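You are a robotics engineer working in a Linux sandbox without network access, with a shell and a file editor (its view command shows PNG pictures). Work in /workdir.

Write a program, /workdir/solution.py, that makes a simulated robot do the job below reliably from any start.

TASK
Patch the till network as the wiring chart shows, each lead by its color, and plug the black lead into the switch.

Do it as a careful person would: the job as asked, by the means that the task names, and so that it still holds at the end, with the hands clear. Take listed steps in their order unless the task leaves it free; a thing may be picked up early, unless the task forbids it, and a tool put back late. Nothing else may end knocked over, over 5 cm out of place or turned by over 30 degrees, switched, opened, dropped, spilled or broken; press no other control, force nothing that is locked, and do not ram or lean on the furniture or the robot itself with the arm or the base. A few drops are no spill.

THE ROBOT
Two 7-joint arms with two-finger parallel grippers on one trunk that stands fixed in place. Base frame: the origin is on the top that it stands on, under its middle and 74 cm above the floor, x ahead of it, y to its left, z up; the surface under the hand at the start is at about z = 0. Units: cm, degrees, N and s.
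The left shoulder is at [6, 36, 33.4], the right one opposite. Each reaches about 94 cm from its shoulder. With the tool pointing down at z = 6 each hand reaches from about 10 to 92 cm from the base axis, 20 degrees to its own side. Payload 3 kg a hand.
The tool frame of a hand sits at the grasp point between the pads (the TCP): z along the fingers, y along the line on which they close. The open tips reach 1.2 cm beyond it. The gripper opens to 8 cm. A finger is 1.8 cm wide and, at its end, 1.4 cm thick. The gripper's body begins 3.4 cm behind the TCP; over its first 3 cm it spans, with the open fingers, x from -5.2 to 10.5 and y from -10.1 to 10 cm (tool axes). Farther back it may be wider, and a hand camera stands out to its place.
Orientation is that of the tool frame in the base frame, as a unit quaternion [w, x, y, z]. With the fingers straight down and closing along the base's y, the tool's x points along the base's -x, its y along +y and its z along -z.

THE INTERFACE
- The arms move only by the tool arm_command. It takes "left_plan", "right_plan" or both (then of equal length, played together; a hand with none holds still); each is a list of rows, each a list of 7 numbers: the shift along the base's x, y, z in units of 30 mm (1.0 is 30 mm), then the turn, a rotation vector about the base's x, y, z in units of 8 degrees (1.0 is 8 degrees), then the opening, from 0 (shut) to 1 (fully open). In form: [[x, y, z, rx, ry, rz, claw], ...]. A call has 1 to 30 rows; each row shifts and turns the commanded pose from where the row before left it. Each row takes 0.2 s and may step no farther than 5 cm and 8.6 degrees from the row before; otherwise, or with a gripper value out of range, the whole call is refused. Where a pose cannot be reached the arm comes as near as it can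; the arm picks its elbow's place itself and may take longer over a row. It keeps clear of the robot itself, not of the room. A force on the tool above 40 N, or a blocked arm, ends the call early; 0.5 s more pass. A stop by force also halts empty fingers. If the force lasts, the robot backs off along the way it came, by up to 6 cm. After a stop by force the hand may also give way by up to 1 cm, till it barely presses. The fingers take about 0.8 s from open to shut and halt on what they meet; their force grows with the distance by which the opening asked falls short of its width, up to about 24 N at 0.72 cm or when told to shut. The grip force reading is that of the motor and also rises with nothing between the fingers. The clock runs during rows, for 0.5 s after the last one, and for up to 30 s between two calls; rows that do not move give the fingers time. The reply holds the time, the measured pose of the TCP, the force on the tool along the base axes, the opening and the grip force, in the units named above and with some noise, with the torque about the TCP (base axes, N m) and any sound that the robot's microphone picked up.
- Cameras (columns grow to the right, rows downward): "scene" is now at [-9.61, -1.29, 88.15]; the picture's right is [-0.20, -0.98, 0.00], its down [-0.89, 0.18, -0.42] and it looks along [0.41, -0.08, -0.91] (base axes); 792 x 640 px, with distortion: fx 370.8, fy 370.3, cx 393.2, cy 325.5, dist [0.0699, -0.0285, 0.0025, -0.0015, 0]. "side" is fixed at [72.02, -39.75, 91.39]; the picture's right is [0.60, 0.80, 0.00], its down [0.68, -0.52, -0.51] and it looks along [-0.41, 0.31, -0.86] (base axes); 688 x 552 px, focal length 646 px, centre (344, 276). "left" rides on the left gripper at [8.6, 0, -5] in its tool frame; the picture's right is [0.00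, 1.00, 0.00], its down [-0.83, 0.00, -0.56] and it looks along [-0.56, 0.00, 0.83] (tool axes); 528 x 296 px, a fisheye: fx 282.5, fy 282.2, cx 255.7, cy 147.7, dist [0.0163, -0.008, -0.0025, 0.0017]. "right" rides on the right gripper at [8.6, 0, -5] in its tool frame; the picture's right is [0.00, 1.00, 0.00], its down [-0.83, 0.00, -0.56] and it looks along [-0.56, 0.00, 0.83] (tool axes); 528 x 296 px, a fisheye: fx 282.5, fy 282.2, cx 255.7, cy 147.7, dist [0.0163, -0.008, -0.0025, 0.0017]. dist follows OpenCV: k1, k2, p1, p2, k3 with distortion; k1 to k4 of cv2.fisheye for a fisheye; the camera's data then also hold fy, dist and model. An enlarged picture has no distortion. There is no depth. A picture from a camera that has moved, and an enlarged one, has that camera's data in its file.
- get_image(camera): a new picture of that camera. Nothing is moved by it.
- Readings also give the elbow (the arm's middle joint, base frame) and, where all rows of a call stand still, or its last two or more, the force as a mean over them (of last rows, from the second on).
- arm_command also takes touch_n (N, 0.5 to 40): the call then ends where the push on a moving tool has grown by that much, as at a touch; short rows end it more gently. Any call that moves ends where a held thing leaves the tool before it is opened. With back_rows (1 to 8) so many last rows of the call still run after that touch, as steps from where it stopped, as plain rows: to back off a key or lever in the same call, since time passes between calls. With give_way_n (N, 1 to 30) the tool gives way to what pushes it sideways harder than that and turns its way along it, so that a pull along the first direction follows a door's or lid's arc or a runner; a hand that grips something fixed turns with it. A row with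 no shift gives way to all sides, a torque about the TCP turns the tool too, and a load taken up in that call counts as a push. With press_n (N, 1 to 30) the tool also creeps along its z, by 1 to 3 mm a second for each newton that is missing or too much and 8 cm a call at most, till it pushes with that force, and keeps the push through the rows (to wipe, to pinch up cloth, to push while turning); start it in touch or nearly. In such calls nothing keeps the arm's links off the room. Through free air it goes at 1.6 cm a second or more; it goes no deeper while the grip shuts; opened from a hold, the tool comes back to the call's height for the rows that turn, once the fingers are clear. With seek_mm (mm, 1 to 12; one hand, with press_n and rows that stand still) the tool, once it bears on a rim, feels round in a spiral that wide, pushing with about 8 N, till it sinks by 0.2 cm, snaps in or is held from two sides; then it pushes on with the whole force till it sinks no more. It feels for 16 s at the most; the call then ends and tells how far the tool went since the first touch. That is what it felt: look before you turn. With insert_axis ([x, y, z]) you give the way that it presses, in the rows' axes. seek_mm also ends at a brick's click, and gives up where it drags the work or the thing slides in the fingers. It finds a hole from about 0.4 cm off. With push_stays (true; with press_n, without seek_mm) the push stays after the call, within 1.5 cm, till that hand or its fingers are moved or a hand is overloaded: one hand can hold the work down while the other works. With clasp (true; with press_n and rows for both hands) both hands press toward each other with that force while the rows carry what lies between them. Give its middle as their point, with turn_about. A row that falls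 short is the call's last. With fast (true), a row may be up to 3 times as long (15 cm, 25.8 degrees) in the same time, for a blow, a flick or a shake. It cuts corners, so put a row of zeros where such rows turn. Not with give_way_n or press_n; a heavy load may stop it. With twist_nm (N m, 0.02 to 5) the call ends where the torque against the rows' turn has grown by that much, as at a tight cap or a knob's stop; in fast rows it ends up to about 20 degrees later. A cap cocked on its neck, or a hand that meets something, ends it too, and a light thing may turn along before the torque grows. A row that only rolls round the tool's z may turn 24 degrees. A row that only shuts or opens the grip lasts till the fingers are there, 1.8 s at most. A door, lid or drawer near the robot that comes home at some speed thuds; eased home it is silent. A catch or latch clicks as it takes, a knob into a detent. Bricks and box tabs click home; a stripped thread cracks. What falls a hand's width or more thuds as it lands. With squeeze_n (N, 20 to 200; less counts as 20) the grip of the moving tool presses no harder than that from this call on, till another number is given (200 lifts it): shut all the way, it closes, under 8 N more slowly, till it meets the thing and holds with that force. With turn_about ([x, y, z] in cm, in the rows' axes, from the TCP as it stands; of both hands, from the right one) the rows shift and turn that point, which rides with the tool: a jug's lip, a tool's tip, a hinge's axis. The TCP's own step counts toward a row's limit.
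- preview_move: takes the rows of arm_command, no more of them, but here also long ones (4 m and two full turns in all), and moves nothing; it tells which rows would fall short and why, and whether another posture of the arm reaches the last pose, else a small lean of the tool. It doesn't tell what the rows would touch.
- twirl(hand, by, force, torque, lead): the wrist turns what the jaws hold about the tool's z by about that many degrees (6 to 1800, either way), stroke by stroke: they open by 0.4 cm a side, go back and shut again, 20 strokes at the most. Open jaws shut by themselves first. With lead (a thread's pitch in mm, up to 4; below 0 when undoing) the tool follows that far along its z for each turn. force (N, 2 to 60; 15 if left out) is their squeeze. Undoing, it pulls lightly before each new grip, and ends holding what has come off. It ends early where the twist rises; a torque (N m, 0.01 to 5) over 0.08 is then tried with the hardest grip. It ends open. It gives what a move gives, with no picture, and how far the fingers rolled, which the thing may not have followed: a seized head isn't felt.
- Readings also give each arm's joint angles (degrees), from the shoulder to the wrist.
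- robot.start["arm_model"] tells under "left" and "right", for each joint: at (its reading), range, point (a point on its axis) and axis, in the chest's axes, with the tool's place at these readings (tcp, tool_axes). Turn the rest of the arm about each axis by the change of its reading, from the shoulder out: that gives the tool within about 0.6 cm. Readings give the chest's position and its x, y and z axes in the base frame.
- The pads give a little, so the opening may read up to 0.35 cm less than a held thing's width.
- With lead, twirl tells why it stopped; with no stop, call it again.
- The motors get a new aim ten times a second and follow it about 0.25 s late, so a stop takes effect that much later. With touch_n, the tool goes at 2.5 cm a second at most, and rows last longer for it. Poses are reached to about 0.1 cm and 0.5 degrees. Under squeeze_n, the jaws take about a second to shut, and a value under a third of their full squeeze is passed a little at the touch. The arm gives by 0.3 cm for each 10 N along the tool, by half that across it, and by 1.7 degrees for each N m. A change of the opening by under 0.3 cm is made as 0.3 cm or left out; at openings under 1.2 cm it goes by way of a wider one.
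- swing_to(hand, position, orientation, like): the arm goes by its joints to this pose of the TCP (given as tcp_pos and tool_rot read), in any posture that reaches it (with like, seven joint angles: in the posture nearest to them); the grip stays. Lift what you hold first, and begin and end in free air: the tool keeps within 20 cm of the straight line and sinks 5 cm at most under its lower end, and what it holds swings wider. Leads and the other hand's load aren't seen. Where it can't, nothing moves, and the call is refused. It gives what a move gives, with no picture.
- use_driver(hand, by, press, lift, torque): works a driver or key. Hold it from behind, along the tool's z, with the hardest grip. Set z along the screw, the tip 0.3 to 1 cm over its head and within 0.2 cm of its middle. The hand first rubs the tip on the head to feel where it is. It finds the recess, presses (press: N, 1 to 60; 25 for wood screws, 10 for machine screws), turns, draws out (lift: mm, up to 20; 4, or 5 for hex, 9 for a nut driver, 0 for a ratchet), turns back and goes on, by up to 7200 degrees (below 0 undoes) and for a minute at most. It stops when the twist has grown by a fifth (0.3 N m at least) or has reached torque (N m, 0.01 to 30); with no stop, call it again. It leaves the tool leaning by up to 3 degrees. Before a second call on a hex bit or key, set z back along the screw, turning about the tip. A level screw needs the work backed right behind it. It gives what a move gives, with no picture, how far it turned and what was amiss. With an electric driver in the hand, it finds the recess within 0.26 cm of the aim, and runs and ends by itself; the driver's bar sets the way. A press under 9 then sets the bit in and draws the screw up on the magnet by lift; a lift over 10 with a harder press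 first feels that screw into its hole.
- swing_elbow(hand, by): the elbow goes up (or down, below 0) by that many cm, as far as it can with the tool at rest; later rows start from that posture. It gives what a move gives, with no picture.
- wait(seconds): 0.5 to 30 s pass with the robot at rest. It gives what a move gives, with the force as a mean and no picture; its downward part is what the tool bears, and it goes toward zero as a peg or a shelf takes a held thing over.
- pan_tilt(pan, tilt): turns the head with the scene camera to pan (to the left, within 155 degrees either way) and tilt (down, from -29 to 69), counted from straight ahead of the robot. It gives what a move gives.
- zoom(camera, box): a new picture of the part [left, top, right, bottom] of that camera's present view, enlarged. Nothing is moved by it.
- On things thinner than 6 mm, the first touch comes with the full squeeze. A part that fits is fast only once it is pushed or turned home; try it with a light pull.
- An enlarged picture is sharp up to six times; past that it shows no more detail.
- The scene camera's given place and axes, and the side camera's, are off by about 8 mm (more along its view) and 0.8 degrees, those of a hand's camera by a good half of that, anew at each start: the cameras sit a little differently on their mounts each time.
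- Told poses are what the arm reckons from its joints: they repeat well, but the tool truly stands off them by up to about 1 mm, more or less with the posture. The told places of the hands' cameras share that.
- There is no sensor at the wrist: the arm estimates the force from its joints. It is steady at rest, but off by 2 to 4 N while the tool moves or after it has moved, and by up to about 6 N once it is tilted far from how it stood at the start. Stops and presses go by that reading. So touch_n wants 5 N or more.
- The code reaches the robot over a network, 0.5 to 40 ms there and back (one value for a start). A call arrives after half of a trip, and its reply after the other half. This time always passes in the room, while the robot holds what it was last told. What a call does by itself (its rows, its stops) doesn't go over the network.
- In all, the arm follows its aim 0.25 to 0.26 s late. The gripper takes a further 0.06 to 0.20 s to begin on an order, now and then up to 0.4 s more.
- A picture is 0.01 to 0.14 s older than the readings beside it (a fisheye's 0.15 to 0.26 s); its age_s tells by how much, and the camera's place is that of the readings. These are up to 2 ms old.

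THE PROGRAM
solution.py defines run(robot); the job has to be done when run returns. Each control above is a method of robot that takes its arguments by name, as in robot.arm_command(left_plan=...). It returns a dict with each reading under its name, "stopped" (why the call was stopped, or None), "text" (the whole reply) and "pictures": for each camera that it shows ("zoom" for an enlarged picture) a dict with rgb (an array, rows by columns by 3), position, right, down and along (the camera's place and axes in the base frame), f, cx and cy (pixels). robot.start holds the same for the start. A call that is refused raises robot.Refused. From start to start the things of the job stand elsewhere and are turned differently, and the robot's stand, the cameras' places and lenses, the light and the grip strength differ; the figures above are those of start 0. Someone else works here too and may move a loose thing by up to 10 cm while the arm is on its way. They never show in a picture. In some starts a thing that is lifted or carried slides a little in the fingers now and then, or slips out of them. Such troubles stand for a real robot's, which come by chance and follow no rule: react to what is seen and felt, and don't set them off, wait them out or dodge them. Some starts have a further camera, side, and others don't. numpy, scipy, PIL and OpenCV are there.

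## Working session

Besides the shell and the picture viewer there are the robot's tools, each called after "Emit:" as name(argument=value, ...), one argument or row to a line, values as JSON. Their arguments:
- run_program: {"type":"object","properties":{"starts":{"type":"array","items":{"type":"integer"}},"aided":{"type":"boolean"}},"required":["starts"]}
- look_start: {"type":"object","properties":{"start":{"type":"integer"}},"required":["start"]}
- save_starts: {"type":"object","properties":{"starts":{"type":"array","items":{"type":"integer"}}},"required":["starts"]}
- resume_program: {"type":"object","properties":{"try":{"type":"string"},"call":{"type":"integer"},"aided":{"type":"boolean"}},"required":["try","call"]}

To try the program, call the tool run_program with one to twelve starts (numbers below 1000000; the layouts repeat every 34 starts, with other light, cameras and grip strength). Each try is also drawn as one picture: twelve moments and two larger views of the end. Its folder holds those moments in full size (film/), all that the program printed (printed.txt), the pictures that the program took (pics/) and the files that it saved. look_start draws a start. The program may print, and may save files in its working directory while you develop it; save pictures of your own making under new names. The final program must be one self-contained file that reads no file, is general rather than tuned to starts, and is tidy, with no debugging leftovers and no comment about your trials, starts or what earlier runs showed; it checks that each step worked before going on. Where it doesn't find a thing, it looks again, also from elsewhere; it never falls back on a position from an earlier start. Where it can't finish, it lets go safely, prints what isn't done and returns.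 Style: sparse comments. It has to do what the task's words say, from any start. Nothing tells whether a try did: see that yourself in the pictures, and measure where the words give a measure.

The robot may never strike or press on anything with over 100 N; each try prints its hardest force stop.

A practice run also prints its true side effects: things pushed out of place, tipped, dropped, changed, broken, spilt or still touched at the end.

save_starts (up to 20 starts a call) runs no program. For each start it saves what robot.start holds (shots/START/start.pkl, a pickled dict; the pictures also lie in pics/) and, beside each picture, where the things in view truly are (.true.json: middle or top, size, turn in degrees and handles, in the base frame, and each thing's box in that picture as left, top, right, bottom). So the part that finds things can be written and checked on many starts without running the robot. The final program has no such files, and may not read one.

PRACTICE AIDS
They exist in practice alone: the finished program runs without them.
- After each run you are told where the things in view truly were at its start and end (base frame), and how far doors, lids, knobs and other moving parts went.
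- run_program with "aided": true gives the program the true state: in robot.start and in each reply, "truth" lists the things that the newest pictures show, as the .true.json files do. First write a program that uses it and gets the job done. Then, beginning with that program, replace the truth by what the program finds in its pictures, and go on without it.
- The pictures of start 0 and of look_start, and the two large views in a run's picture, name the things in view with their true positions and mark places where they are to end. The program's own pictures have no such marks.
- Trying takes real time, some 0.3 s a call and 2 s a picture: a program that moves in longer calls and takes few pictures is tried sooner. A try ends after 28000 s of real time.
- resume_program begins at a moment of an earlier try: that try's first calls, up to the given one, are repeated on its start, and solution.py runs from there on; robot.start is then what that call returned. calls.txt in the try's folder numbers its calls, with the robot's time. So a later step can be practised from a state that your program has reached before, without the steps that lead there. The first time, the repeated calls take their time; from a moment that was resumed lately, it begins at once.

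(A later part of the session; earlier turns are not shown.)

```bash
cd /workdir && cat src/p3_arm.py src/p4_setup.py
```

```text
# ---------------------------------------------------------------- arms

class Arm:
    """One arm with its camera, driven in the board's frame."""

    def __init__(self, job, name):
        self.job, self.name = job, name
        self.side = 1 if name == 'left' else -1
        self.shoulder = np.array(job.robot.start['chest position']) + [6.0, 36.0 * self.side, 0.0]
        self.mount = np.zeros(6)
        self.opening = min(8.0, float(self.reading('gripper_width')))
        self.goal = self.measured(self.wound_yaw())

    def reading(self, key):
        return np.array(self.job.reply[f'{self.name}_{key}'], float)

    def measured(self, near_yaw):
        T = np.eye(4)
        T[:3, :3] = Rotation.from_quat(np.roll(self.reading('tool_rot'), -1)).as_matrix() @ FLIP
        T[:3, 3] = self.reading('tcp_pos')
        return coords(T, near_yaw)

    def to_base(self, v):
        board = self.job.board
        return np.concatenate([apply(frame(board), v[..., :3]), v[..., 3:] + [board[3], 0, 0]], -1)

    def to_board(self, v):
        board = self.job.board
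        return np.concatenate([apply(inv(frame(board)), v[..., :3]), v[..., 3:] - [board[3], 0, 0]], -1)

    @property
    def aim(self):
        return self.to_board(self.goal)

    @property
    def at(self):
        return self.to_board(self.measured(self.goal[3]))

    @property
    def force(self):
        return self.reading('contact_force') @ frame(self.job.board)[:3, :3]

    def strain(self, v):
        """Below 1 where the arm can take the pose; the yaw counts with its winding."""
        v = self.to_base(v)
        up = frame(v)[..., :3, 2]
        flange = v[..., :3] + 20.7 * up - self.shoulder
        radial = flange - np.sum(flange * up, -1, keepdims=True) * up
        stretch = norm(flange - 8.8 * radial / norm(radial, axis=-1, keepdims=True), axis=-1)
        twist = self.side * (v[..., 3] - bearing(flange)) + 45.0
        # The idle arm needs more room at the height of its shoulder, and when it is reached past.
        other = flange[..., :2] + [0.0, 2 * self.shoulder[1]]
        past = np.clip(1 - self.side * other[..., 1] / 8, 0, 1.5)
        room = 21 + past * np.interp(v[..., 2], [7, 13], [0.5, 3.7]) + np.interp(v[..., 2], [14, 17], [0, 5])
        return np.max([0.5 + (stretch / 70.5) ** 2 / 2, 26.7 / norm(flange, axis=-1),
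                       np.abs(twist) / 152.0, room / norm(other, axis=-1)], 0)

    def effort(self, v):
        """The worst strain on the way down to the pose along the fingers."""
        return np.max([self.strain(backed(v, height)) for height in (0, 6, 12)], 0)

    def route(self, start, end, limit):
        """A path that bends and leans away from where the strain would pass the limit, short of the boxes."""
        line = np.linspace(start, end, 10)

        def bends(x):
            ahead, left, pitch, roll = np.pad(x.reshape(4, -1), ((0, 0), (1, 1)))
            return pose(ahead, left, 0, 0, 3 * pitch, 3 * roll)

        def cost(x):
            path = line + bends(x)
            return np.r_[0.3 * x, np.diff(bends(x), axis=0).ravel() * np.tile([1, 1, 0, 0, 0.4, 0.4], len(line) - 1),
                         300 * np.clip(self.strain(path) - limit, 0, None),
                         10 * np.clip(path[:, 0] - np.maximum(line[:, 0], -4.5), 0, None)]

        return list(line + bends(least_squares(cost, np.zeros(4 * (len(line) - 2)), max_nfev=20).x))

    def way(self, start, end, onward):
        """A route from which the robot says that it can go on through the onward poses; None if there is none."""
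        routes = (self.route(start, end, limit) for limit in (0.96, 0.9, 0.85))
        return next((route for route in routes if self.can(route + onward)), None)

    def rows(self, path, step):
        rows, last = [], self.goal
        for v in map(self.to_base, path):
            # Close to its own base the arm swings its elbow about, so it is given more time there.
            stride = min(step, 2.2) if norm(v[:2] - self.shoulder[:2]) < 42 else step
            count = int(max(1, np.ceil(norm(v[:3] - last[:3]) / stride), np.ceil(np.abs(v - last)[3:].sum() / 8.2)))
            frames = [frame(last + (v - last) * k / count) for k in range(count + 1)]
            for a, b in zip(frames, frames[1:]):
                turn = Rotation.from_matrix(b[:3, :3] @ a[:3, :3].T).as_rotvec(degrees=True)
                rows.append(np.r_[(b - a)[:3, 3] / 3.0, turn / 8.0, self.opening / 8.0].tolist())
            last = v
        return rows

    def can(self, path):
        """Whether the robot says that it can follow the whole path from here."""
        rows = np.array(self.rows(path, 4.5))
        merged = []
        for group in np.array_split(rows, min(len(rows), 30)):
            turn = Rotation.identity()
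            for row in group:
                turn = Rotation.from_rotvec(8.0 * row[3:6], degrees=True) * turn
            merged.append(np.r_[group[:, :3].sum(0), turn.as_rotvec(degrees=True) / 8.0, group[-1, 6]].tolist())
        try:
            return 'fall short' not in self.job.robot.preview_move(**{f'{self.name}_plan': merged})['text']
        except self.job.robot.Refused:
            return False

    def move(self, *path, opening=None, step=4.5, rest=0, **options):
        """Follows the path; returns why it was cut short, or None."""
        if opening is not None:
            self.opening = opening
        rows = self.rows(path, step) if path else []
        rows += [[0.0] * 6 + [float(self.opening) / 8.0]] * max(rest, not path)
        for first in range(0, len(rows), 30):
            reply = self.job.robot.arm_command(**{f'{self.name}_plan': rows[first:first + 30]}, **options)
            self.job.reply = reply
            if reply['stopped'] or 'press_n' in options:
                self.goal = self.measured(self.wound_yaw())
                return reply['stopped']
        if path:
            self.goal = self.to_base(path[-1])
            miss = self.at - path[-1]
            if norm(miss[:3]) > 0.9 or norm(miss[3:]) > 5:
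                self.goal = self.measured(self.wound_yaw())
                return 'out of reach'
        return None

    def wound_yaw(self):
        """The hand's yaw with its winding, roughly, from the wrist's last joint."""
        return bearing(self.reading('tcp_pos') - self.shoulder) + self.side * self.reading('joint angles')[6]

    def go(self, *path, **options):
        stopped = self.move(*path, **options)
        if stopped:
            raise Trouble(f'the {self.name} arm did not arrive ({stopped})')

    def swing(self, azimuth, radius, z, yaw):
        """By the joints to an upright pose, with the elbow straight over the arm."""
        upper, fore, out, rise = 32.7, 39.3, radius - 8.8, z + 20.7 - self.shoulder[2]
        span = np.hypot(out, rise)
        elbow = 206.7 - np.degrees(np.arccos((upper ** 2 + fore ** 2 - span ** 2) / (2 * upper * fore)))
        lean = 75.4 - np.degrees(np.arctan2(rise, out) + np.arccos((upper ** 2 + span ** 2 - fore ** 2) / (2 * upper * span)))
        like = [-self.side * azimuth, lean, 0.0, elbow, 0.0, 180 - lean - elbow, self.side * (yaw - azimuth)]
        goal = pose(*(self.shoulder[:2] + radius * heading(azimuth)), z, yaw)
        orientation = np.roll(Rotation.from_matrix(frame(goal)[:3, :3] @ FLIP).as_quat(), 1)
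        self.job.reply = self.job.robot.swing_to(hand=self.name, position=goal[:3].tolist(),
                                                 orientation=orientation.tolist(), like=[float(q) for q in like])
        self.goal = self.measured(self.wound_yaw()) if self.job.reply['stopped'] else goal
        if self.job.reply['stopped']:
            raise Trouble(f'the {self.name} arm was stopped on its way')

    def shaft(self, v):
        """The nearest upright pose above which the hand can go straight up, clear of both shoulders."""
        spots = v * [1, 1, 1, 1, 0, 0] + pose(*combinations(*[np.arange(-20, 21, 2.0)] * 2))
        high = spots * [1, 1, 0, 1, 1, 1] + pose(z=TRAVEL_Z)
        reach = norm(self.to_base(spots)[:, :2] - self.shoulder[:2], axis=1)
        cost = (norm(spots[:, :2] - v[:2], axis=1) + 300 * np.clip(self.strain(high) - 0.96, 0, None)
                + 5 * np.clip(33 - reach, 0, None) + np.clip(spots[:, 0] - max(v[0], -2), 0, None))
        return spots[cost.argmin()]

    def rise(self):
        if self.goal[2] < TRAVEL_Z - 1:
            lifted = self.aim + pose(z=np.clip(9 - self.goal[2], 0, 6))
            spot = self.shaft(lifted)
            self.move(lifted, spot, np.r_[spot[:2], TRAVEL_Z, spot[3:]])

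    def swing_round(self, goal):
        """Round the arm's own base to an upright pose in the base frame."""
        start, end = (np.array([bearing(v[:2] - self.shoulder[:2]), norm(v[:2] - self.shoulder[:2]), v[2], v[3]])
                      for v in (self.goal, goal))
        for share in np.linspace(0, 1, 2 + int(abs(end[0] - start[0]) / 75))[1:]:
            self.swing(*(start + share * (end - start)))

    def travel(self, target, opening):
        """Up, across and down to the target."""
        self.rise()
        spot = self.shaft(target)
        self.swing_round(self.to_base(np.r_[spot[:2], TRAVEL_Z, spot[3:]]))
        path = [np.r_[spot[:2], target[2:]], target]
        if not self.can(path):
            raise Trouble(f'the {self.name} arm cannot get there')
        self.go(*path, opening=opening, rest=2)

    def park(self):
        azimuth = PARK_AZIMUTH * self.side
        spot = pose(*(self.shoulder[:2] + PARK_REACH * heading(azimuth)), PARK_Z, azimuth)
        if norm(self.goal - spot) > 0.5:
            self.rise()
            self.swing_round(spot)

    def picture(self, zoom):
        """A zoomed picture as the robot tells it, in the base frame."""
        row, width = zoom
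        box = [256 - width / 2, row - 2, 256 + width / 2, row + 2]
        return View.of(self.job.robot.zoom(camera=self.name, box=box)['pictures']['zoom'])

    def look(self, zoom):
        view = self.picture(zoom)
        return view.placed(inv(frame(self.job.board)) @ view.T @ frame(self.mount))


# ---------------------------------------------------------------- the job

@dataclass
class Grasp:
    cost: float
    kind: str
    arm: Arm
    hand: np.ndarray
    opening: float
    direct: bool
    plug: Plug
    port: int


class Job:
    def __init__(self, robot):
        self.robot, self.reply = robot, robot.start
        self.board = pose()
        self.ports = PORTS.copy()
        self.arms = [Arm(self, 'left'), Arm(self, 'right')]
        self.scene = None
        self.scene_fix = np.eye(4)
        self.wiring = None
        self.marks = None
        self.plugged, self.home = set(), set()
        self.history = []

    def park(self):
        for arm in self.arms:
            arm.park()

    def scene_zoom(self, corners):
        """The scene camera's zoom on the given points, in the board's frame."""
        pixels = self.scene.placed(self.scene_fix @ self.scene.T).project(corners)
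        size = np.array(self.scene.rgb.shape[1::-1])
        box = np.r_[np.clip(pixels.min(0), 0, size - 20), np.clip(pixels.max(0), 20, size)]
        view = View.of(self.robot.zoom(camera='scene', box=box.round().tolist())['pictures']['zoom'])
        return view.placed(self.scene_fix @ view.T)

    def locate_board(self):
        for pan, tilt in ((0, 62), (35, 55), (-35, 55), (0, 45), (70, 55), (-70, 55)):
            self.reply = self.robot.pan_tilt(pan=pan, tilt=tilt)
            self.scene = View.of(self.robot.get_image(camera='scene')['pictures']['scene'])
            board = find_board(self.scene, (30, 0), 75, 0.3)
            if board is None:
                continue
            self.scene_fix = inv(frame(board))
            view = self.scene_zoom(block([-5, 14], [-15, -52], [BOX_TOP]))
            shift = find_board(view, (4, SWITCH_MIDDLE), 20, 0.08)
            if shift is not None:
                self.board = coords(frame(board) @ frame(shift))
                self.scene_fix = inv(frame(self.board))
                return
        raise Trouble('the switch was not found')

    def read_wiring(self):
        for left, right in ((15, -50), (25, -20), (-5, -65)):
            self.wiring = read_chart(self.scene_zoom(block([22], [left, right], [8, 27])))
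            if self.wiring:
                self.wiring['black'] = [POWER]
                return
        raise Trouble('the wiring chart could not be read')

    def calibrate(self):
        """Finds the ports and how each hand's camera sits, from several views of the ports."""
        def stations(y, swing):
            return [pose(-4, y, 13, 0, 8), pose(-5, y + swing / 8, 11, -swing, 8), pose(-5, y - swing / 8, 11, swing, 8)]

        def plan(arm):
            middles = (-6.6, -30.7)
            y, swing = min(((y, swing) for y in middles for swing in (40, 30, 20)),
                           key=lambda o: max(0.93, arm.strain(np.array(stations(*o))).max()) - o[1] / 2000 + arm.side * o[0] / 1e4)
            other = pose(-4, sum(middles) - y, 13)
            return stations(y, swing) + [other if arm.strain(other) < 0.98 else pose(-3.2, y, 8, 0, 5)]

        views = []
        for arm, path in sorted(((arm, plan(arm)) for arm in self.arms), key=lambda item: item[1][0][1]):
            if not views:
                self.find_switch_from_above(arm)
            arm.travel(path[0], 8.0)
            for station in path:
                arm.move(station, rest=2)
                views.append((arm, arm.picture(NEAR)))
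            self.adjust(views)
            arm.park()
        self.align_scene()

    def align_scene(self):
        """Corrects the scene camera's told place by where it shows the ports."""
        view = self.scene_zoom(block([-3, 3], [3, -46], [3.4]))
        found = [(port, find_port(view, port, 1.1, False)) for port in self.ports[:POWER]]
        seen = [(port, view.project(spot)) for port, spot in found if spot is not None]
        if len(seen) >= 5:
            ports, pixels = map(np.array, zip(*seen))

            def fix(x):
                return frame(pose(0, -20, 3.4)) @ frame(x) @ frame(pose(0, 20, -3.4))

            def cost(x):
                error = (view.placed(fix(x) @ view.T).project(ports) - pixels).ravel() / view.scale(ports[0]) / 0.05
                return np.r_[error / (1 + error ** 2) ** 0.25, x / [0.5, 0.5, 1, 1, 1, 1]]

            x = least_squares(cost, np.zeros(6)).x
            DBG('scene fix', len(seen), x, np.abs(cost(x)[:-6]).max())
            self.scene_fix = fix(x) @ self.scene_fix

    def find_switch_from_above(self, arm):
        for x, y, z in ((2, SWITCH_MIDDLE, 30), (-5, SWITCH_MIDDLE + 5, 30), (-8, SWITCH_MIDDLE - 5, 25)):
            arm.travel(arm.shaft(pose(x, y, z)), 8.0)
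            shift = find_board(arm.look(WIDE), (4, SWITCH_MIDDLE), 20, 0.08)
            if shift is not None:
                self.board = coords(frame(self.board) @ frame(shift))
                return
        raise Trouble('the hand camera does not see the switch')

    def adjust(self, views):
        """Fits the board's pose, the switch's place on it and the cameras' mounts to the ports seen."""
        def unpack(x):
            ports = PORTS.copy()
            ports[SWITCH] += x[4:7]
            mounts = {arm: x[7 + 6 * n:13 + 6 * n] for n, arm in enumerate(self.arms)}
            return start + pose(*x[:4]), ports, mounts, x[19:].reshape(-1, 3)

        def placed(x):
            board, ports, mounts, slips = unpack(x)
            to_board = inv(frame(board))
            return ports, [view.placed(frame(pose(*slip)) @ to_board @ view.T @ frame(mounts[arm]))
                           for (arm, view), slip in zip(views, slips)]

        def misfit(x):
            ports, cameras = placed(x)
            return np.concatenate([(cameras[n].project(ports[k]) - pixel) / cameras[n].scale(ports[k])
                                   for n, k, pixel in seen])

        def cost(x):
            error = misfit(x) / 0.012
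            return np.r_[error / (1 + (error / 3) ** 2) ** 0.25, x / spread]

        start = self.board.copy()
        spread = np.r_[2, 2, 0.05, 3, 0.04, 0.3, 0.03, [0.6] * 12, [0.05] * 3 * len(views)]
        x = np.r_[np.zeros(7), self.arms[0].mount, self.arms[1].mount, np.zeros(3 * len(views))]
        for search in (1.6, 1.1, 0.2):
            ports, cameras = placed(x)
            seen = []
            for n, camera in enumerate(cameras):
                for k in np.flatnonzero(camera.shows(camera.project(ports), 20)):
                    found = find_port(camera, ports[k], search, k == POWER)
                    if found is not None:
                        seen.append((n, k, camera.project(found)))
            if not seen:
                raise Trouble('no port was seen')
            x = least_squares(cost, x, x_scale=spread).x
        good = norm(misfit(x).reshape(-1, 2), axis=1) < 0.06
        if len({n for (n, _, _), ok in zip(seen, good) if ok}) < len(views) - 1:
            raise Trouble('the views of the ports do not agree')
        self.board, self.ports, mounts, _ = unpack(x)
        for arm in self.arms:
            arm.mount = mounts[arm]
        DBG('adjust', len(seen), good.sum(), np.abs(misfit(x)).mean(), self.board, x[4:7], x[7:19], np.abs(x[19:]).max())
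```

```bash
cd /workdir && cat src/p5_plan.py src/dbg.py
```

```text
    # ------------------------------------------------------------ planning

    def clear(self, hands, opening, margin=0.2):
        """Whether the hand in each of these poses keeps off the board's boxes and the robot's feet."""
        points = apply(frame(hands), np.r_[HAND_POINTS, finger_points(opening)])
        x, y, z = np.moveaxis(points, -1, 0)
        hit = np.zeros(x.shape, bool)
        for x0, x1, y0, y1, top in SOLIDS:
            hit |= (x > x0 - margin) & (x < x1 + margin) & (y > y0 - margin) & (y < y1 + margin) & (z < top + 0.15)
        for foot, radius in ((pose(), 5.6), *((pose(*arm.shoulder), 10.4) for arm in self.arms)):
            middle = self.arms[0].to_board(foot)
            hit |= (x - middle[0]) ** 2 + (y - middle[1]) ** 2 < radius ** 2
        return ~hit.any(-1) & (z[..., :len(HAND_POINTS)].min(-1) > 1.7)

    @staticmethod
    def stand(spots, yaw, pitch, roll, opening, floor):
        """Hand poses whose fingers straddle the spots, with their lowest corner at the floor's height."""
        hands = pose(0, 0, 0, yaw, pitch, roll)
        T = frame(hands)
        hands[:, 2] = floor - apply(T, finger_points(opening))[..., 2].min(1)
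        up = T[:, :3, 2]
        hands[:, :2] = spots[..., :2] + up[:, :2] * ((hands[:, 2] - spots[..., 2]) / up[:, 2])[:, None]
        return hands

    @staticmethod
    def winding(yaw, port):
        """The yaw from which turning to the port bends the cable the natural way, without a loop."""
        middle = 0 if port == POWER else 90 if port in OUTLETS else -90
        return middle + wrap(yaw - middle)

    def serves(self, arm, port):
        return arm.strain(pose(*self.ports[port]) + pose([-3.8, -1.6], 0, [3, 0.6])).max() < 1

    def plug_grasps(self, plug, port, others):
        """Ways to take the plug by its sides."""
        spot = apply(frame(plug.pose), [GRIP_X, 0, 0]) + [0, 0, 0.25]
        lift = np.clip(spot[2] - 0.95, 0, 3)
        for opening in (3.0, 2.2):
            flip, pitch, roll, floor = combinations([0, 180], [0, 7, 14, -10, -20, -30], [0, 5, -5, 9, -9, 13, -13, 16, -16],
                                                    np.array([0.13, 0.4, 0.65, 0.85]) + lift)
            hands = self.stand(spot, self.winding(plug.pose[3], port) + flip, pitch, roll, opening, floor)
            bite = spot[2] + 0.45 - apply(frame(hands), [[0, -0.75, -1.2], [0, 0.75, -1.2]])[..., 2].max(1)
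            level = pose(*spot, hands[:, 3])
            width = opening / 2 + 1.5
            free = covered(others, level[:1], 0.8) + np.where(floor > 0.6, covered(others[others[:, 2] > 0], level[:1], width),
                                                             covered(others, level[:1], width)) < 3
            cost = 4 * np.clip(1.1 - bite, 0, 1) + np.abs(roll) / 8 + np.abs(pitch) / 10 + 0.7 * (opening < 3)
            yield 'plug', opening, hands, np.where(free & (bite > 0.46), cost, np.inf), (flip == 0) & (pitch > -15)

    def cable_grasps(self, plug, others):
        """Ways to pinch the cable, to move a plug that cannot be taken where it lies."""
        steps = np.arange(plug.hidden + 3, min(len(plug.cable) - 3, plug.hidden + 60), 2)
        if len(steps):
            spots = np.c_[plug.cable[steps], np.full(len(steps), 0.3)]
            yaws = bearing(plug.cable[steps - 2] - plug.cable[steps + 2])
            free = covered(others, pose(*spots.T, yaws), 2.6) < 3
            n, turn, pitch, roll = combinations(np.arange(len(steps)), [0, 15, -15, 180, 195, 165], [0, 12, -12, -25], [0, 5, -5])
            hands = self.stand(spots[n], yaws[n] + turn, pitch, roll, 2.0, 0.06)
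            cost = (6 + np.abs(steps[n] - plug.hidden - 5) / 7 + (turn > 90) + 2 * (turn % 180 > 0)
                    + np.abs(pitch) / 8 + np.abs(roll) / 3)
            yield 'cable', 2.0, hands, np.where(free[n], cost, np.inf), False

    def drag_grasps(self, plug, others):
        """Ways to press on a plug that lies by the board and slide it out."""
        if plug.pose[0] > -11:
            along, back, yaw, pitch = combinations([-1.25, -0.6, -1.9], [0, 0.35, 0.7], [0, 25, -25], [5, 10, 15])
            spots = apply(frame(plug.pose), np.c_[along, 0 * along, 0 * along]) + np.c_[-back, 0 * back, 0 * back + 0.7]
            hands = self.stand(spots, yaw, pitch, 0, 0.0, spots[:, 2] - 0.05)
            crowd = covered(others[others[:, 2] > 0], hands, 1.5)
            cost = 8 + np.abs(along + 1.25) + 2 * back + np.abs(yaw) / 25 + pitch / 10 + np.minimum(crowd / 10, 6)
            yield 'drag', 0.0, hands, cost, False

    def misgiving(self, arm, kind, hands):
        """Extra cost of hand poses that are like ones tried before."""
        cost = np.zeros(len(hands))
        for grasp, weight in self.history:
            if grasp.kind == kind:
                apart = norm(hands[:, :2] - grasp.hand[:2], axis=1) / 4 + np.abs(wrap(hands[:, 3] - grasp.hand[3])) / 90
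                cost += weight * np.clip(1.3 - apart, 0, 1) * (1 if grasp.arm is arm else 0.4)
        return cost

    def grasps(self, plug, port, marks, like=None):
        """The ways found to get at the plug, cheapest first; with `like`, only those near that grasp."""
        others, found = without(marks, plug), []
        ways = [*self.cable_grasps(plug, others)]
        if not plug.hidden:
            ways += [*self.plug_grasps(plug, port, others), *self.drag_grasps(plug, others)]
        for kind, opening, hands, cost, forward in ways:
            if like and like.kind != kind:
                continue
            cost = np.where(self.clear(hands, opening), cost, np.inf)
            for arm, turn in product([like.arm] if like else self.arms, (0, 360, -360)):
                wound = hands + pose(yaw=turn)
                direct = forward & np.full(len(hands), turn == 0 and self.serves(arm, port))
                effort = arm.effort(wound)
                total = cost + 4 * (kind == 'plug') * ~direct + np.where(effort < 1, 20 * np.clip(effort - 0.9, 0, 1), np.inf)
                if like:
                    apart = norm(wound[:, :2] - like.hand[:2], axis=1) * (kind == 'cable')
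                    total += np.where((np.abs(wound[:, 3] - like.hand[3]) < 100) & (apart < 5), apart / 2, np.inf)
                else:
                    total += self.misgiving(arm, kind, wound)
                found += [Grasp(total[n], kind, arm, wound[n], opening, direct[n], plug, port)
                          for n in np.argsort(total)[:6] if np.isfinite(total[n])]
        return sorted(found, key=lambda grasp: grasp.cost)

    def anchor(self, plug, port):
        """The lead's other end, and how much lead there is from it to the plug; no limit if that end is loose."""
        if plug.colour == 'black':
            return SUPPLY_EXIT[:2] - [3, 0], BLACK_LENGTH - 7
        for other in set(self.wiring[plug.colour]) & self.plugged - {port}:
            return self.ports[other][:2] - [7, 0], PATCH_LENGTH - 10
        far = plug.cable[-1] - plug.pose[:2]
        return plug.pose[:2] + far * PATCH_LENGTH / norm(far), np.inf

    def destinations(self, grasp):
        """Hand poses, best first, that lay the held lead down so that its plug is easy to take."""
        plug, port, arm = grasp.plug, grasp.port, grasp.arm
        others = without(self.marks, plug)[::2]
        xs, ys, turns = np.arange(-29, -3, 2.0), np.arange(-58, 21, 2.0), np.arange(-120, 121, 15.0)
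        x, y, turn = combinations(xs, ys, turns)
        places = pose(x, y, 0, plug.pose[3] + turn)
        takes = pose(*(places[:, :2] + GRIP_X * heading(places[:, 3])).T, 1.35, self.winding(places[:, 3], port))
        easy = self.clear(takes, 3.0)
        easy &= np.any([(a.effort(takes) < 0.96) & (self.misgiving(a, 'plug', takes) < 2.5) & self.serves(a, port)
                        for a in self.arms], 0)
        easy[easy] = covered(others[others[:, 2] > 0], takes[easy], 3.0) < 2
        ease = easy.astype(float)
        ease[easy] -= 0.4 * (covered(others, takes[easy], 3.0) > 1)
        room = ndi.uniform_filter(ease.reshape(len(xs), len(ys), -1), 3, mode='nearest').ravel()

        anchor, limit = self.anchor(plug, port)
        before, after = plug.pose[:2] - anchor, places[:, :2] - anchor
        distance, lever = norm(after - before, axis=1), grasp.hand[:2] - plug.pose[:2]
        hands = pose(*(places[:, :2] + apply(frame(pose(yaw=turn)), [np.r_[lever, 0]])[:, 0, :2]).T,
                     grasp.hand[2], grasp.hand[3] + turn, *grasp.hand[4:])
        trunk = np.minimum(*(norm(arm.to_base(v)[:, :2], axis=1) for v in (places, hands)))
        cost = (8 * (1 - ease) + 10 * (1 - room) + 0.15 * distance + 10 * (distance + np.abs(turn) / 10 < 3)
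                + 0.15 * np.clip(norm(before) - norm(after, axis=1), 0, None)
                + 0.04 * np.abs(turn - wrap(bearing(after) - bearing(before)))
                + 0.06 * np.clip(np.abs(takes[:, 3]) - 100, 0, None) + 0.6 * np.clip(21 - trunk, 0, None)
                + 0.5 * np.clip(np.abs(y + 20) - 34, 0, None) + 0.2 * np.clip(np.abs(x + 12) - 4, 0, None))
        # A plug far from the fingers follows only a pull.
        cost += max(norm(lever) - 7, 0) * (np.abs(turn) / 100 + 0.03 * (distance - (after - before) @ lever / norm(lever)))

        beyond = -TAIL + 0.5 * norm(plug.cable - grasp.hand[:2], axis=1).argmin()
        usable = norm(hands[:, :2] - anchor, axis=1) <= max(limit - beyond, norm(grasp.hand[:2] - anchor))
        usable &= (arm.effort(hands) < 1) & self.clear(hands, 3.0)
        order = np.flatnonzero(usable)[np.argsort(cost[usable])][:200]
        order = order[np.argsort(cost[order] + 3 * (covered(others, hands[order], 2.6) > 1))]
        DBG('destinations', [(places[n][[0, 1, 3]], round(cost[n], 1), easy[n], round(room[n], 2)) for n in order[:2]])
        return hands[order[[n for n in (0, 1, 3, 7, 15, 31) if n < len(order)]]]

    def choose(self, ends):
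        """The next grasp: a lead that is half done comes first, then the one nearest the board."""
        def urgency(colour):
            nearest = max(plug.pose[0] for plug, _ in ends if plug.colour == colour)
            return not self.plugged & set(self.wiring[colour]), -nearest

        order = sorted({plug.colour for plug, _ in ends}, key=urgency)
        options = []
        for plug, port in ends:
            for grasp in self.grasps(plug, port, self.marks)[:1]:
                anchor, limit = self.anchor(plug, port)
                shove = PATCH_LENGTH - 8 - norm(self.ports[port][:2] + [-8, 0] - anchor) if np.isinf(limit) else 0
                setbacks = sum(weight for tried, weight in self.history if tried.port == port)
                options.append((grasp.cost + 12 * order.index(plug.colour) + 0.2 * max(shove, 0) + setbacks / 2
                                + 3 * (port in SWITCH) + 6 * bool(plug.hidden), grasp))
                DBG('   option', round(options[-1][0], 1), plug.colour, port, plug.pose[[0, 1, 3]], grasp.kind, grasp.arm.name, grasp.hand, grasp.opening, grasp.direct)
        return min(options, key=lambda option: option[0])[1] if options else None


import pickle as _pickle, time as _time
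np.set_printoptions(precision=2, suppress=True, linewidth=200)
class _Proxy:
    def __init__(s, r): s._r = r; s.start = r.start; s.Refused = r.Refused; s.log = [('start', {}, r.start)]; s.t = 0
    def __getattr__(s, n):
        def f(**k):
            try: r = getattr(s._r, n)(**k)
            except s.Refused as e:
                s.log.append((n, k, str(e))); print('   REFUSED', n, e); raise
            s.log.append((n, k, r)); s.t = r.get('time_s', s.t)
            if r.get('stopped') or 'heard' in r.get('text', ''): print('   #', len(s.log) - 1, str(r.get('stopped'))[:110].split('; the comm')[0], [l for l in r['text'].split('\n') if 'heard' in l])
            return r
        return f
_P = [None]
def DBG(*a): print(f'[{len(_P[0].log)-1} {_P[0].t:.0f}s]' if _P[0] else '', *[np.round(x, 3) if isinstance(x, (float, np.floating)) else x for x in a])
def TRUTH(job, colour=None, near=None):
    for n, k, r in _P[0].log[::-1]:
        if isinstance(r, dict) and r.get('truth'):
            t = r['truth']; t = t['things'] if isinstance(t, dict) else t
            out = []
            for x in t:
                if 'plug' in x['name'] and (colour is None or x['name'].startswith(colour)):
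                    yaw = x['yaw'] + 90; c = np.array(x['centre'], float); c[:2] += (0.7 if 'black' in x['name'] else 0.6) * heading(yaw)
                    out.append((x['name'].split()[0], np.r_[apply(inv(frame(job.board)), c), wrap(yaw - job.board[3]), x['tilt'] - 90]))
            if near is not None and out: v = coords(near); p = min((p for _, p in out), key=lambda p: norm(p[:3] - v[:3])); return f'err {wrap(v[:5] - p)}'
            return out
    return []
_run = run
def run(robot):
    p = _P[0] = _Proxy(robot); t = _time.time(); c = _time.process_time()
    try: _run(p)
    finally:
        if getattr(robot, 'replay', False) is not True: _pickle.dump(p.log, open('log.pkl', 'wb'))
        print('real', round(_time.time() - t), 'cpu', round(_time.process_time() - c), 'calls', len(p.log))
```

```bash
cd /workdir && cat src/p6_act.py
```

```text
    # ------------------------------------------------------------ looking

    def survey(self, view, colours, known):
        """Adds the loose plugs that the picture shows to the known ones. Gives each with the port it belongs in."""
        bench = Bench(view, (-42, 4), (-72, 26), 0.15, self.plugged_colours())
        self.marks = np.r_[self.marks, bench.marks] if known else bench.marks
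        return [end for colour in colours
                for end in self.loose_ends(view, bench, colour, [plug for plug, _ in known if plug.colour == colour])]

    def loose_ends(self, view, bench, colour, known):
        empty = [port for port in self.wiring[colour] if port not in self.plugged]
        seated = [self.ports[port] for port in self.wiring[colour] if port in self.plugged]
        plugs = [plug for plug in known if not plug.hidden]
        plugs += [plug for plug in bench.plugs[colour]
                  if all(norm(plug.pose[:2] - view.behind(port, 0.6)) > 1.5 for port in seated)
                  and all(norm(plug.pose[:2] - other.pose[:2]) > 3 for other in plugs)
                  and (colour != 'black' or len(plug.cable) > 24)]
        plugs = (plugs + [plug for plug in known if plug.hidden])[:len(empty)]
        if len(plugs) == len(empty) - 1:
            exits = [*(port + [TAIL, 0, 0] for port in seated), SUPPLY_EXIT]
            cable = plugs[0].cable if plugs else bench.trace(colour, view.behind(exits[0], 0.6), 180)
            if len(cable) > 14:
                plugs.append(bench.hidden_end(colour, cable))
        plugs.sort(key=lambda plug: -plug.pose[1])
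        if len(plugs) < len(empty) and plugs and plugs[0].pose[1] < plugs[0].cable[-1][1]:
            empty = empty[1:]
        return list(zip(plugs, empty))

    def plugged_colours(self):
        return {colour for colour, ports in self.wiring.items() if self.plugged & set(ports)}

    def next_grasp(self, colours):
        """Chooses from the scene camera's picture, and looks with the hands where that shows too little."""
        self.park()
        ends = self.survey(self.scene_zoom(block([-34, 8], [20, -66], [0])), colours, [])
        grasp, lookouts = self.choose(ends), self.lookouts()
        while lookouts:
            wanted = self.plugged_colours() & set(colours) | {grasp.plug.colour} if grasp else colours
            missing = {port for colour in wanted for port in self.wiring[colour]} - self.plugged
            missing -= {port for plug, port in ends if not plug.hidden}
            if not missing:
                break
            guesses = [plug.pose[:2] for plug, port in ends if port in missing] or [self.ports[min(missing)][:2]]
            arm, station = lookouts.pop(np.argmin([norm(spot[:2] - guesses[0]) for _, spot in lookouts]))
            if grasp and len(lookouts) < 2:
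                break
            try:
                arm.travel(arm.shaft(station), 8.0)
                ends = self.survey(arm.look(WIDE).above_fingers(), colours, ends)
            except (Trouble, self.robot.Refused) as trouble:
                print(trouble)
            arm.park()
            grasp = self.choose(ends)
        return grasp

    def lookouts(self):
        """Poses from which each hand's camera sees the bench before its own shoulder, and the middle."""
        return [(arm, spot) for arm in self.arms for spot in (
            arm.to_board(pose(*(arm.shoulder[:2] + [30, 5 * arm.side]), TRAVEL_Z, -170 * arm.side)),
            pose(-8, -21 + 14 * arm.side, TRAVEL_Z))]

    def look_again(self, grasp, zoom):
        """Plans the grasp afresh from the hand's own picture; None if it shows no such way."""
        arm, plug = grasp.arm, grasp.plug
        view = arm.look(zoom)
        x, y = grasp.hand[:2]
        bench = Bench(view.above_fingers(), (x - 11, x + 11), (y - 11, y + 11), 0.1, self.plugged_colours())
        if grasp.kind == 'cable':
            cable = bench.centred(plug.colour, plug.cable)
            if cable is None:
                raise Trouble(f'the {plug.colour} cable is no longer there')
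            plug = Plug(plug.colour, plug.pose + pose(*(cable[0] - plug.cable[0])), cable, plug.hidden)
        else:
            near = [p for p in bench.plugs[plug.colour] if norm(p.pose[:2] - plug.pose[:2]) < 7]
            if not near:
                raise Trouble(f'the {plug.colour} plug is no longer there')
            seen = min(near, key=lambda p: norm(p.pose[:2] - plug.pose[:2]))
            place, match = fit_plug(view, plug.colour, seen.pose, [1, 1, 0.08, 15, 3, 4])
            DBG('   fit', seen.pose, place, match, TRUTH(self, plug.colour, frame(place)))
            cable = plug.cable if norm(place[:2] - plug.pose[:2]) < 2 else seen.cable
            plug = Plug(plug.colour, place if match > 0.4 else seen.pose, np.r_[seen.cable, cable[len(seen.cable):]])
        for option in self.grasps(plug, grasp.port, bench.marks, grasp)[:6]:
            if arm.can([backed(option.hand, 6), option.hand]):
                DBG('   plan', option.kind, option.hand, option.opening, option.cost)
                return option
        return None

    def held_pose(self, arm, colour, guess):
        """The pose of the plug in the hand's frame."""
        view = arm.look(HELD)
        held, match = fit_held(view.placed(inv(frame(arm.at)) @ view.T), colour, guess)
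        DBG('   held', held, match, arm.reading('gripper_width'), coords(frame(arm.at) @ frame(held)), TRUTH(self, colour, frame(arm.at) @ frame(held)))
        if match < 0.35:
            raise Trouble(f'the {colour} plug is not seen in the hand')
        return held

    # ------------------------------------------------------------ handling

    def take(self, grasp):
        """Brings the fingers down round the lead, looking twice on the way. Gives the grasp as made."""
        arm = grasp.arm
        arm.travel(backed(grasp.hand, 12), grasp.opening)
        colour, grasp = grasp.plug.colour, self.look_again(grasp, DOWN) or grasp
        arm.go(backed(grasp.hand, 6), opening=grasp.opening, rest=2)
        grasp = self.look_again(grasp, CLOSE)
        if grasp is None:
            raise Trouble(f'the {colour} lead cannot be taken that way')
        arm.go(backed(grasp.hand, 3), opening=grasp.opening, step=2)
        aim = grasp.hand + np.r_[(arm.aim - arm.at)[:3], 0, 0, 0]
        for _ in range(2):
            if not arm.move(aim, step=0.5, touch_n=12) or arm.force[2] > 6:
                break
        miss = arm.at - grasp.hand
        DBG('   down', miss, arm.force)
        if miss[2] > 0.3 or norm(miss[:2]) > 0.5:
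            raise Trouble(f'the fingers did not get down to the {colour} lead')
        return grasp

    def handle(self, grasp):
        grasp = self.take(grasp)
        arm, colour = grasp.arm, grasp.plug.colour
        if grasp.kind == 'drag':
            return self.drag(grasp)
        arm.move(opening=0.0)
        width = float(arm.reading('gripper_width'))
        DBG('   width', width)
        if not (1.2 < width < 1.75 if grasp.kind == 'plug' else 0.12 < width < 0.75):
            arm.move(opening=grasp.opening)
            raise Trouble(f'the fingers did not close on the {colour} {grasp.kind} alone')
        held = coords(inv(frame(arm.at)) @ frame(grasp.plug.pose))
        raised = backed(arm.aim, 2)
        arm.go(raised, np.r_[raised[:2], max(CARRY_Z, raised[2]), raised[3:]], step=1, rest=2)
        if grasp.direct:
            return self.insert(grasp, self.held_pose(arm, colour, held))
        self.lay_down(grasp)

    def drag(self, grasp):
        distance = np.clip(grasp.plug.pose[0] + 6.5, 5, 7)
        grasp.arm.move(grasp.arm.aim, grasp.arm.aim - pose(distance), step=0.4, press_n=7)

    def lay_down(self, grasp):
        arm = grasp.arm
        for hand in self.destinations(grasp):
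            route = arm.way(arm.aim, np.r_[hand[:2], CARRY_Z, hand[3:]], [hand])
            if route:
                arm.go(*route, step=1.5, touch_n=SNAG)
                break
        else:
            hand = grasp.hand
        arm.move(hand + pose(z=2), hand + pose(z=0.05), step=0.5, touch_n=12)
        arm.move(opening=grasp.opening + 0.4)

    def let_go(self, arm):
        """Sets down whatever the hand still holds, away from the boxes, and lifts the hand clear."""
        if arm.opening == 0 and arm.reading('gripper_width') > 0.12:
            here = arm.aim
            away = pose(min(here[0], -12), here[1], max(here[2], 3), here[3])
            arm.move(np.r_[away[0], here[1:]], away, step=1.5)
            arm.move(away * [1, 1, 0, 1, 1, 1] + pose(z=1.6), step=0.5, touch_n=10)
        if arm.opening == 0 and arm.reading('gripper_width') > 0.12:
            arm.move(opening=3.0)

    # ------------------------------------------------------------ plugging

    def hand_for(self, held, colour, port, gap, pitch, z=0.0):
        """The hand's pose that points the held plug at the port, its tip that far before the face."""
        nose = BLACK_NOSE if colour == 'black' else PATCH_NOSE
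        tip = frame(pose(*self.ports[port]) + pose(-gap, 0, z, 0, pitch))
        return coords(tip @ frame(pose(-nose)) @ inv(frame(held)))

    def entry_pitch(self, arm, held, colour, port):
        """The least slant at which the hand can push the plug home as it holds it; None if there is none."""
        if held[2] - held[0] * np.sin(np.radians(held[4])) < -1.65 or not 0.9 < held[0] < 2.8 or abs(held[5]) > 17:
            return None
        depth = BLACK_NOSE if colour == 'black' else PATCH_NOSE
        for pitch in (0, 3, -3, 6, -6, 9):
            hands = np.array([self.hand_for(held, colour, port, gap, pitch) for gap in (-depth, 0.8)])
            if self.clear(hands[:1], 1.5, 0.05)[0] and arm.strain(hands).max() < 1.03:
                return pitch
        return None

    def carry(self, grasp, held):
        """Brings the plug before its port, if possible nose up as its hanging cable would have it."""
        arm, colour, port = grasp.arm, grasp.plug.colour, grasp.port
        pitch = self.entry_pitch(arm, held, colour, port)
        if pitch is None:
            return None
        # The black plug shows only against the wood, so it stops farther from the switch.
        far, tilt = 6.5 if colour == 'black' else 3.5, min(CARRY_PITCH, 20 + held[4])
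        for gap, tilt in ((far, tilt), (far, pitch), (2.0, pitch), (1.0, pitch)):
            before = self.hand_for(held, colour, port, gap, tilt)
            onward = [self.hand_for(held, colour, port, x, pitch) for x in (gap, -1.3)]
            tipped = np.r_[arm.aim[:4], before[4:]]
            if arm.strain(tipped) > max(0.96, arm.strain(arm.aim)):
                tipped = arm.aim
            route = arm.way(tipped, np.r_[before[:2], CARRY_Z, before[3:]], onward)
            if route:
                arm.go(*route, step=2, touch_n=SNAG)
                return gap
        return None

    def insert(self, grasp, held):
        arm, colour, port = grasp.arm, grasp.plug.colour, grasp.port
        gap = self.carry(grasp, held)
        if gap is None:
            return self.lay_down(grasp)
        above = arm.aim
        for rise in (0, -0.35, 0.35):
            arm.go(self.hand_for(held, colour, port, gap, self.entry_pitch(arm, held, colour, port)), step=1, rest=2)
            held = self.held_pose(arm, colour, held)
            pitch = self.entry_pitch(arm, held, colour, port)
            if pitch is None:
                arm.go(above, step=1)
                return self.lay_down(grasp)
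            ready = self.hand_for(held, colour, port, 0.5, pitch, rise)
            arm.go(ready - pose(0.4), step=0.5, rest=1)
            arm.go(arm.aim + (ready - arm.at), step=0.25, rest=1)
            snapped = self.push(arm, press_n=27, seek_mm=3)
            depth = (arm.at - ready)[0] - 0.5
            DBG('   depth', depth, 'pitch', pitch, snapped, arm.at - ready, arm.force, TRUTH(self, colour, frame(arm.at) @ frame(held)))
            if not snapped and depth > 0.55:
                snapped = self.push_firmly(arm)
                depth = (arm.at - ready)[0] - 0.5
            if snapped or depth > 0.75:
                self.plugged.add(port)
                if snapped:
                    self.home.add(port)
                arm.move(opening=2.6)
                return None
            # Where the tip met the face tells how far the plug stands out of the fingers.
            held[0] -= min(depth, 0.3)
            arm.go(arm.aim - pose(1.3), step=0.5)
        raise Trouble(f'the {colour} plug does not go into {PORT_NAMES[port]}')

    def push(self, arm, **options):
        """Pushes the held plug towards its port; tells whether it was heard to snap in."""
        arm.move(rest=8, insert_axis=frame(self.board)[:3, 0].tolist(), **options)
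        DBG('   push', options, [l for l in self.reply['text'].split('\n') if 'went' in l], arm.at, arm.force)
        return any('heard' in line and ('snap' in line or 'click' in line) for line in self.reply['text'].splitlines())

    def push_firmly(self, arm):
        return any([self.push(arm, press_n=force) for force in (30, 30, 2)])

    def check(self, colour, port):
        """Looks at a port that should hold its plug, and pushes the plug again unless it is known to be home."""
        seat = pose(*self.ports[port])
        hover = seat + pose(-1.5, 0, 6)
        arm, idle = sorted(self.arms, key=lambda a: max(0.93, a.strain(seat - pose(4))) + a.goal[2] / 2000)
        idle.park()
        if abs(arm.aim[2] - hover[2]) < 0.5 and arm.can([hover]):
            arm.go(hover, rest=2)
        else:
            arm.travel(hover, 2.6)
        view = arm.look(CLOSE)
        place, match = fit_plug(view, colour, seat, [1, 0.2, 0.03, 3, 4, 3], [pose(), pose(-0.6), pose(-1.1)])
        DBG('   in port', colour, port, place - seat, match, TRUTH(self, colour, frame(place)))
        if match < 0.35:
            if port not in self.home or find_port(view, seat[:3], 0.2, port == POWER) is not None:
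                self.plugged.discard(port)
                self.home.discard(port)
        elif port not in self.home or place[0] < seat[0] - 0.35:
            grip = pose(place[0] + GRIP_X, place[1], place[2] + 0.6)
            arm.go(backed(grip, 3))
            if arm.move(grip, step=0.5, touch_n=12) and arm.at[2] > grip[2] + 0.3:
                raise Trouble(f'the fingers did not get round the plug in {PORT_NAMES[port]}')
            arm.move(opening=0.0)
            start = arm.at[0]
            if self.push_firmly(arm) or place[0] + arm.at[0] - start > seat[0] - 0.25:
                self.home.add(port)
            arm.move(opening=2.6)

    # ------------------------------------------------------------ the whole job

    def prepare(self):
        for arm in self.arms:
            arm.move(np.r_[arm.aim[:2], max(arm.aim[2], PARK_Z), arm.aim[3:]])
        self.park()
        self.locate_board()
        self.read_wiring()
        self.calibrate()

    def ends(self, colours):
        return sorted(((colour, port) for colour in colours for port in self.wiring[colour]), key=lambda end: end[1])

    def unfinished(self, colours):
        return [colour for colour in colours if not self.home >= set(self.wiring[colour])]

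    def attempt(self, action, *arguments):
        try:
            action(*arguments)
            return True
        except (Trouble, self.robot.Refused) as trouble:
            print(f'{trouble}; looking again')
        for arm in self.arms:
            self.let_go(arm)
        return False

    def advance(self, colours):
        """Plugs in one plug, or moves a lead so that this becomes possible."""
        grasp = self.next_grasp(colours)
        if grasp is None:
            raise Trouble(f'no way is seen to take a lead ({", ".join(colours)})')
        DBG('DO', grasp.plug.colour, grasp.port, grasp.kind, grasp.arm.name, grasp.hand, grasp.direct)
        went_well = self.attempt(self.handle, grasp)
        self.history = [(tried, 0.9 * weight) for tried, weight in self.history]
        if grasp.port not in self.plugged:
            self.history.append((grasp, 2.0 if went_well and not grasp.direct else 5.0))

    def work(self):
        for colours, rounds in ((PATCH_COLOURS, 45), (COLOURS, 15)):
            for _ in range(rounds):
                self.attempt(self.advance, self.unfinished(colours))
                for colour, port in self.ends(colours):
                    for _ in range(3):
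                        if port in self.plugged - self.home:
                            self.attempt(self.check, colour, port)
                if not self.unfinished(colours):
                    for colour, port in self.ends(colours):
                        self.attempt(self.check, colour, port)
                DBG('plugged', self.plugged, 'home', self.home)
                if not self.unfinished(colours):
                    break


def run(robot):
    job = Job(robot)
    if job.attempt(job.prepare) or job.attempt(job.prepare):
        job.attempt(job.work)
    job.attempt(job.park)
    if job.wiring is None:
        print('Not done: no lead is plugged in')
        return
    undone = [f'{colour} in {PORT_NAMES[port]}' for colour, port in job.ends(COLOURS) if port not in job.home]
    print('Not done: ' + ', '.join(undone) if undone else 'All leads are plugged in as the chart shows.')
```

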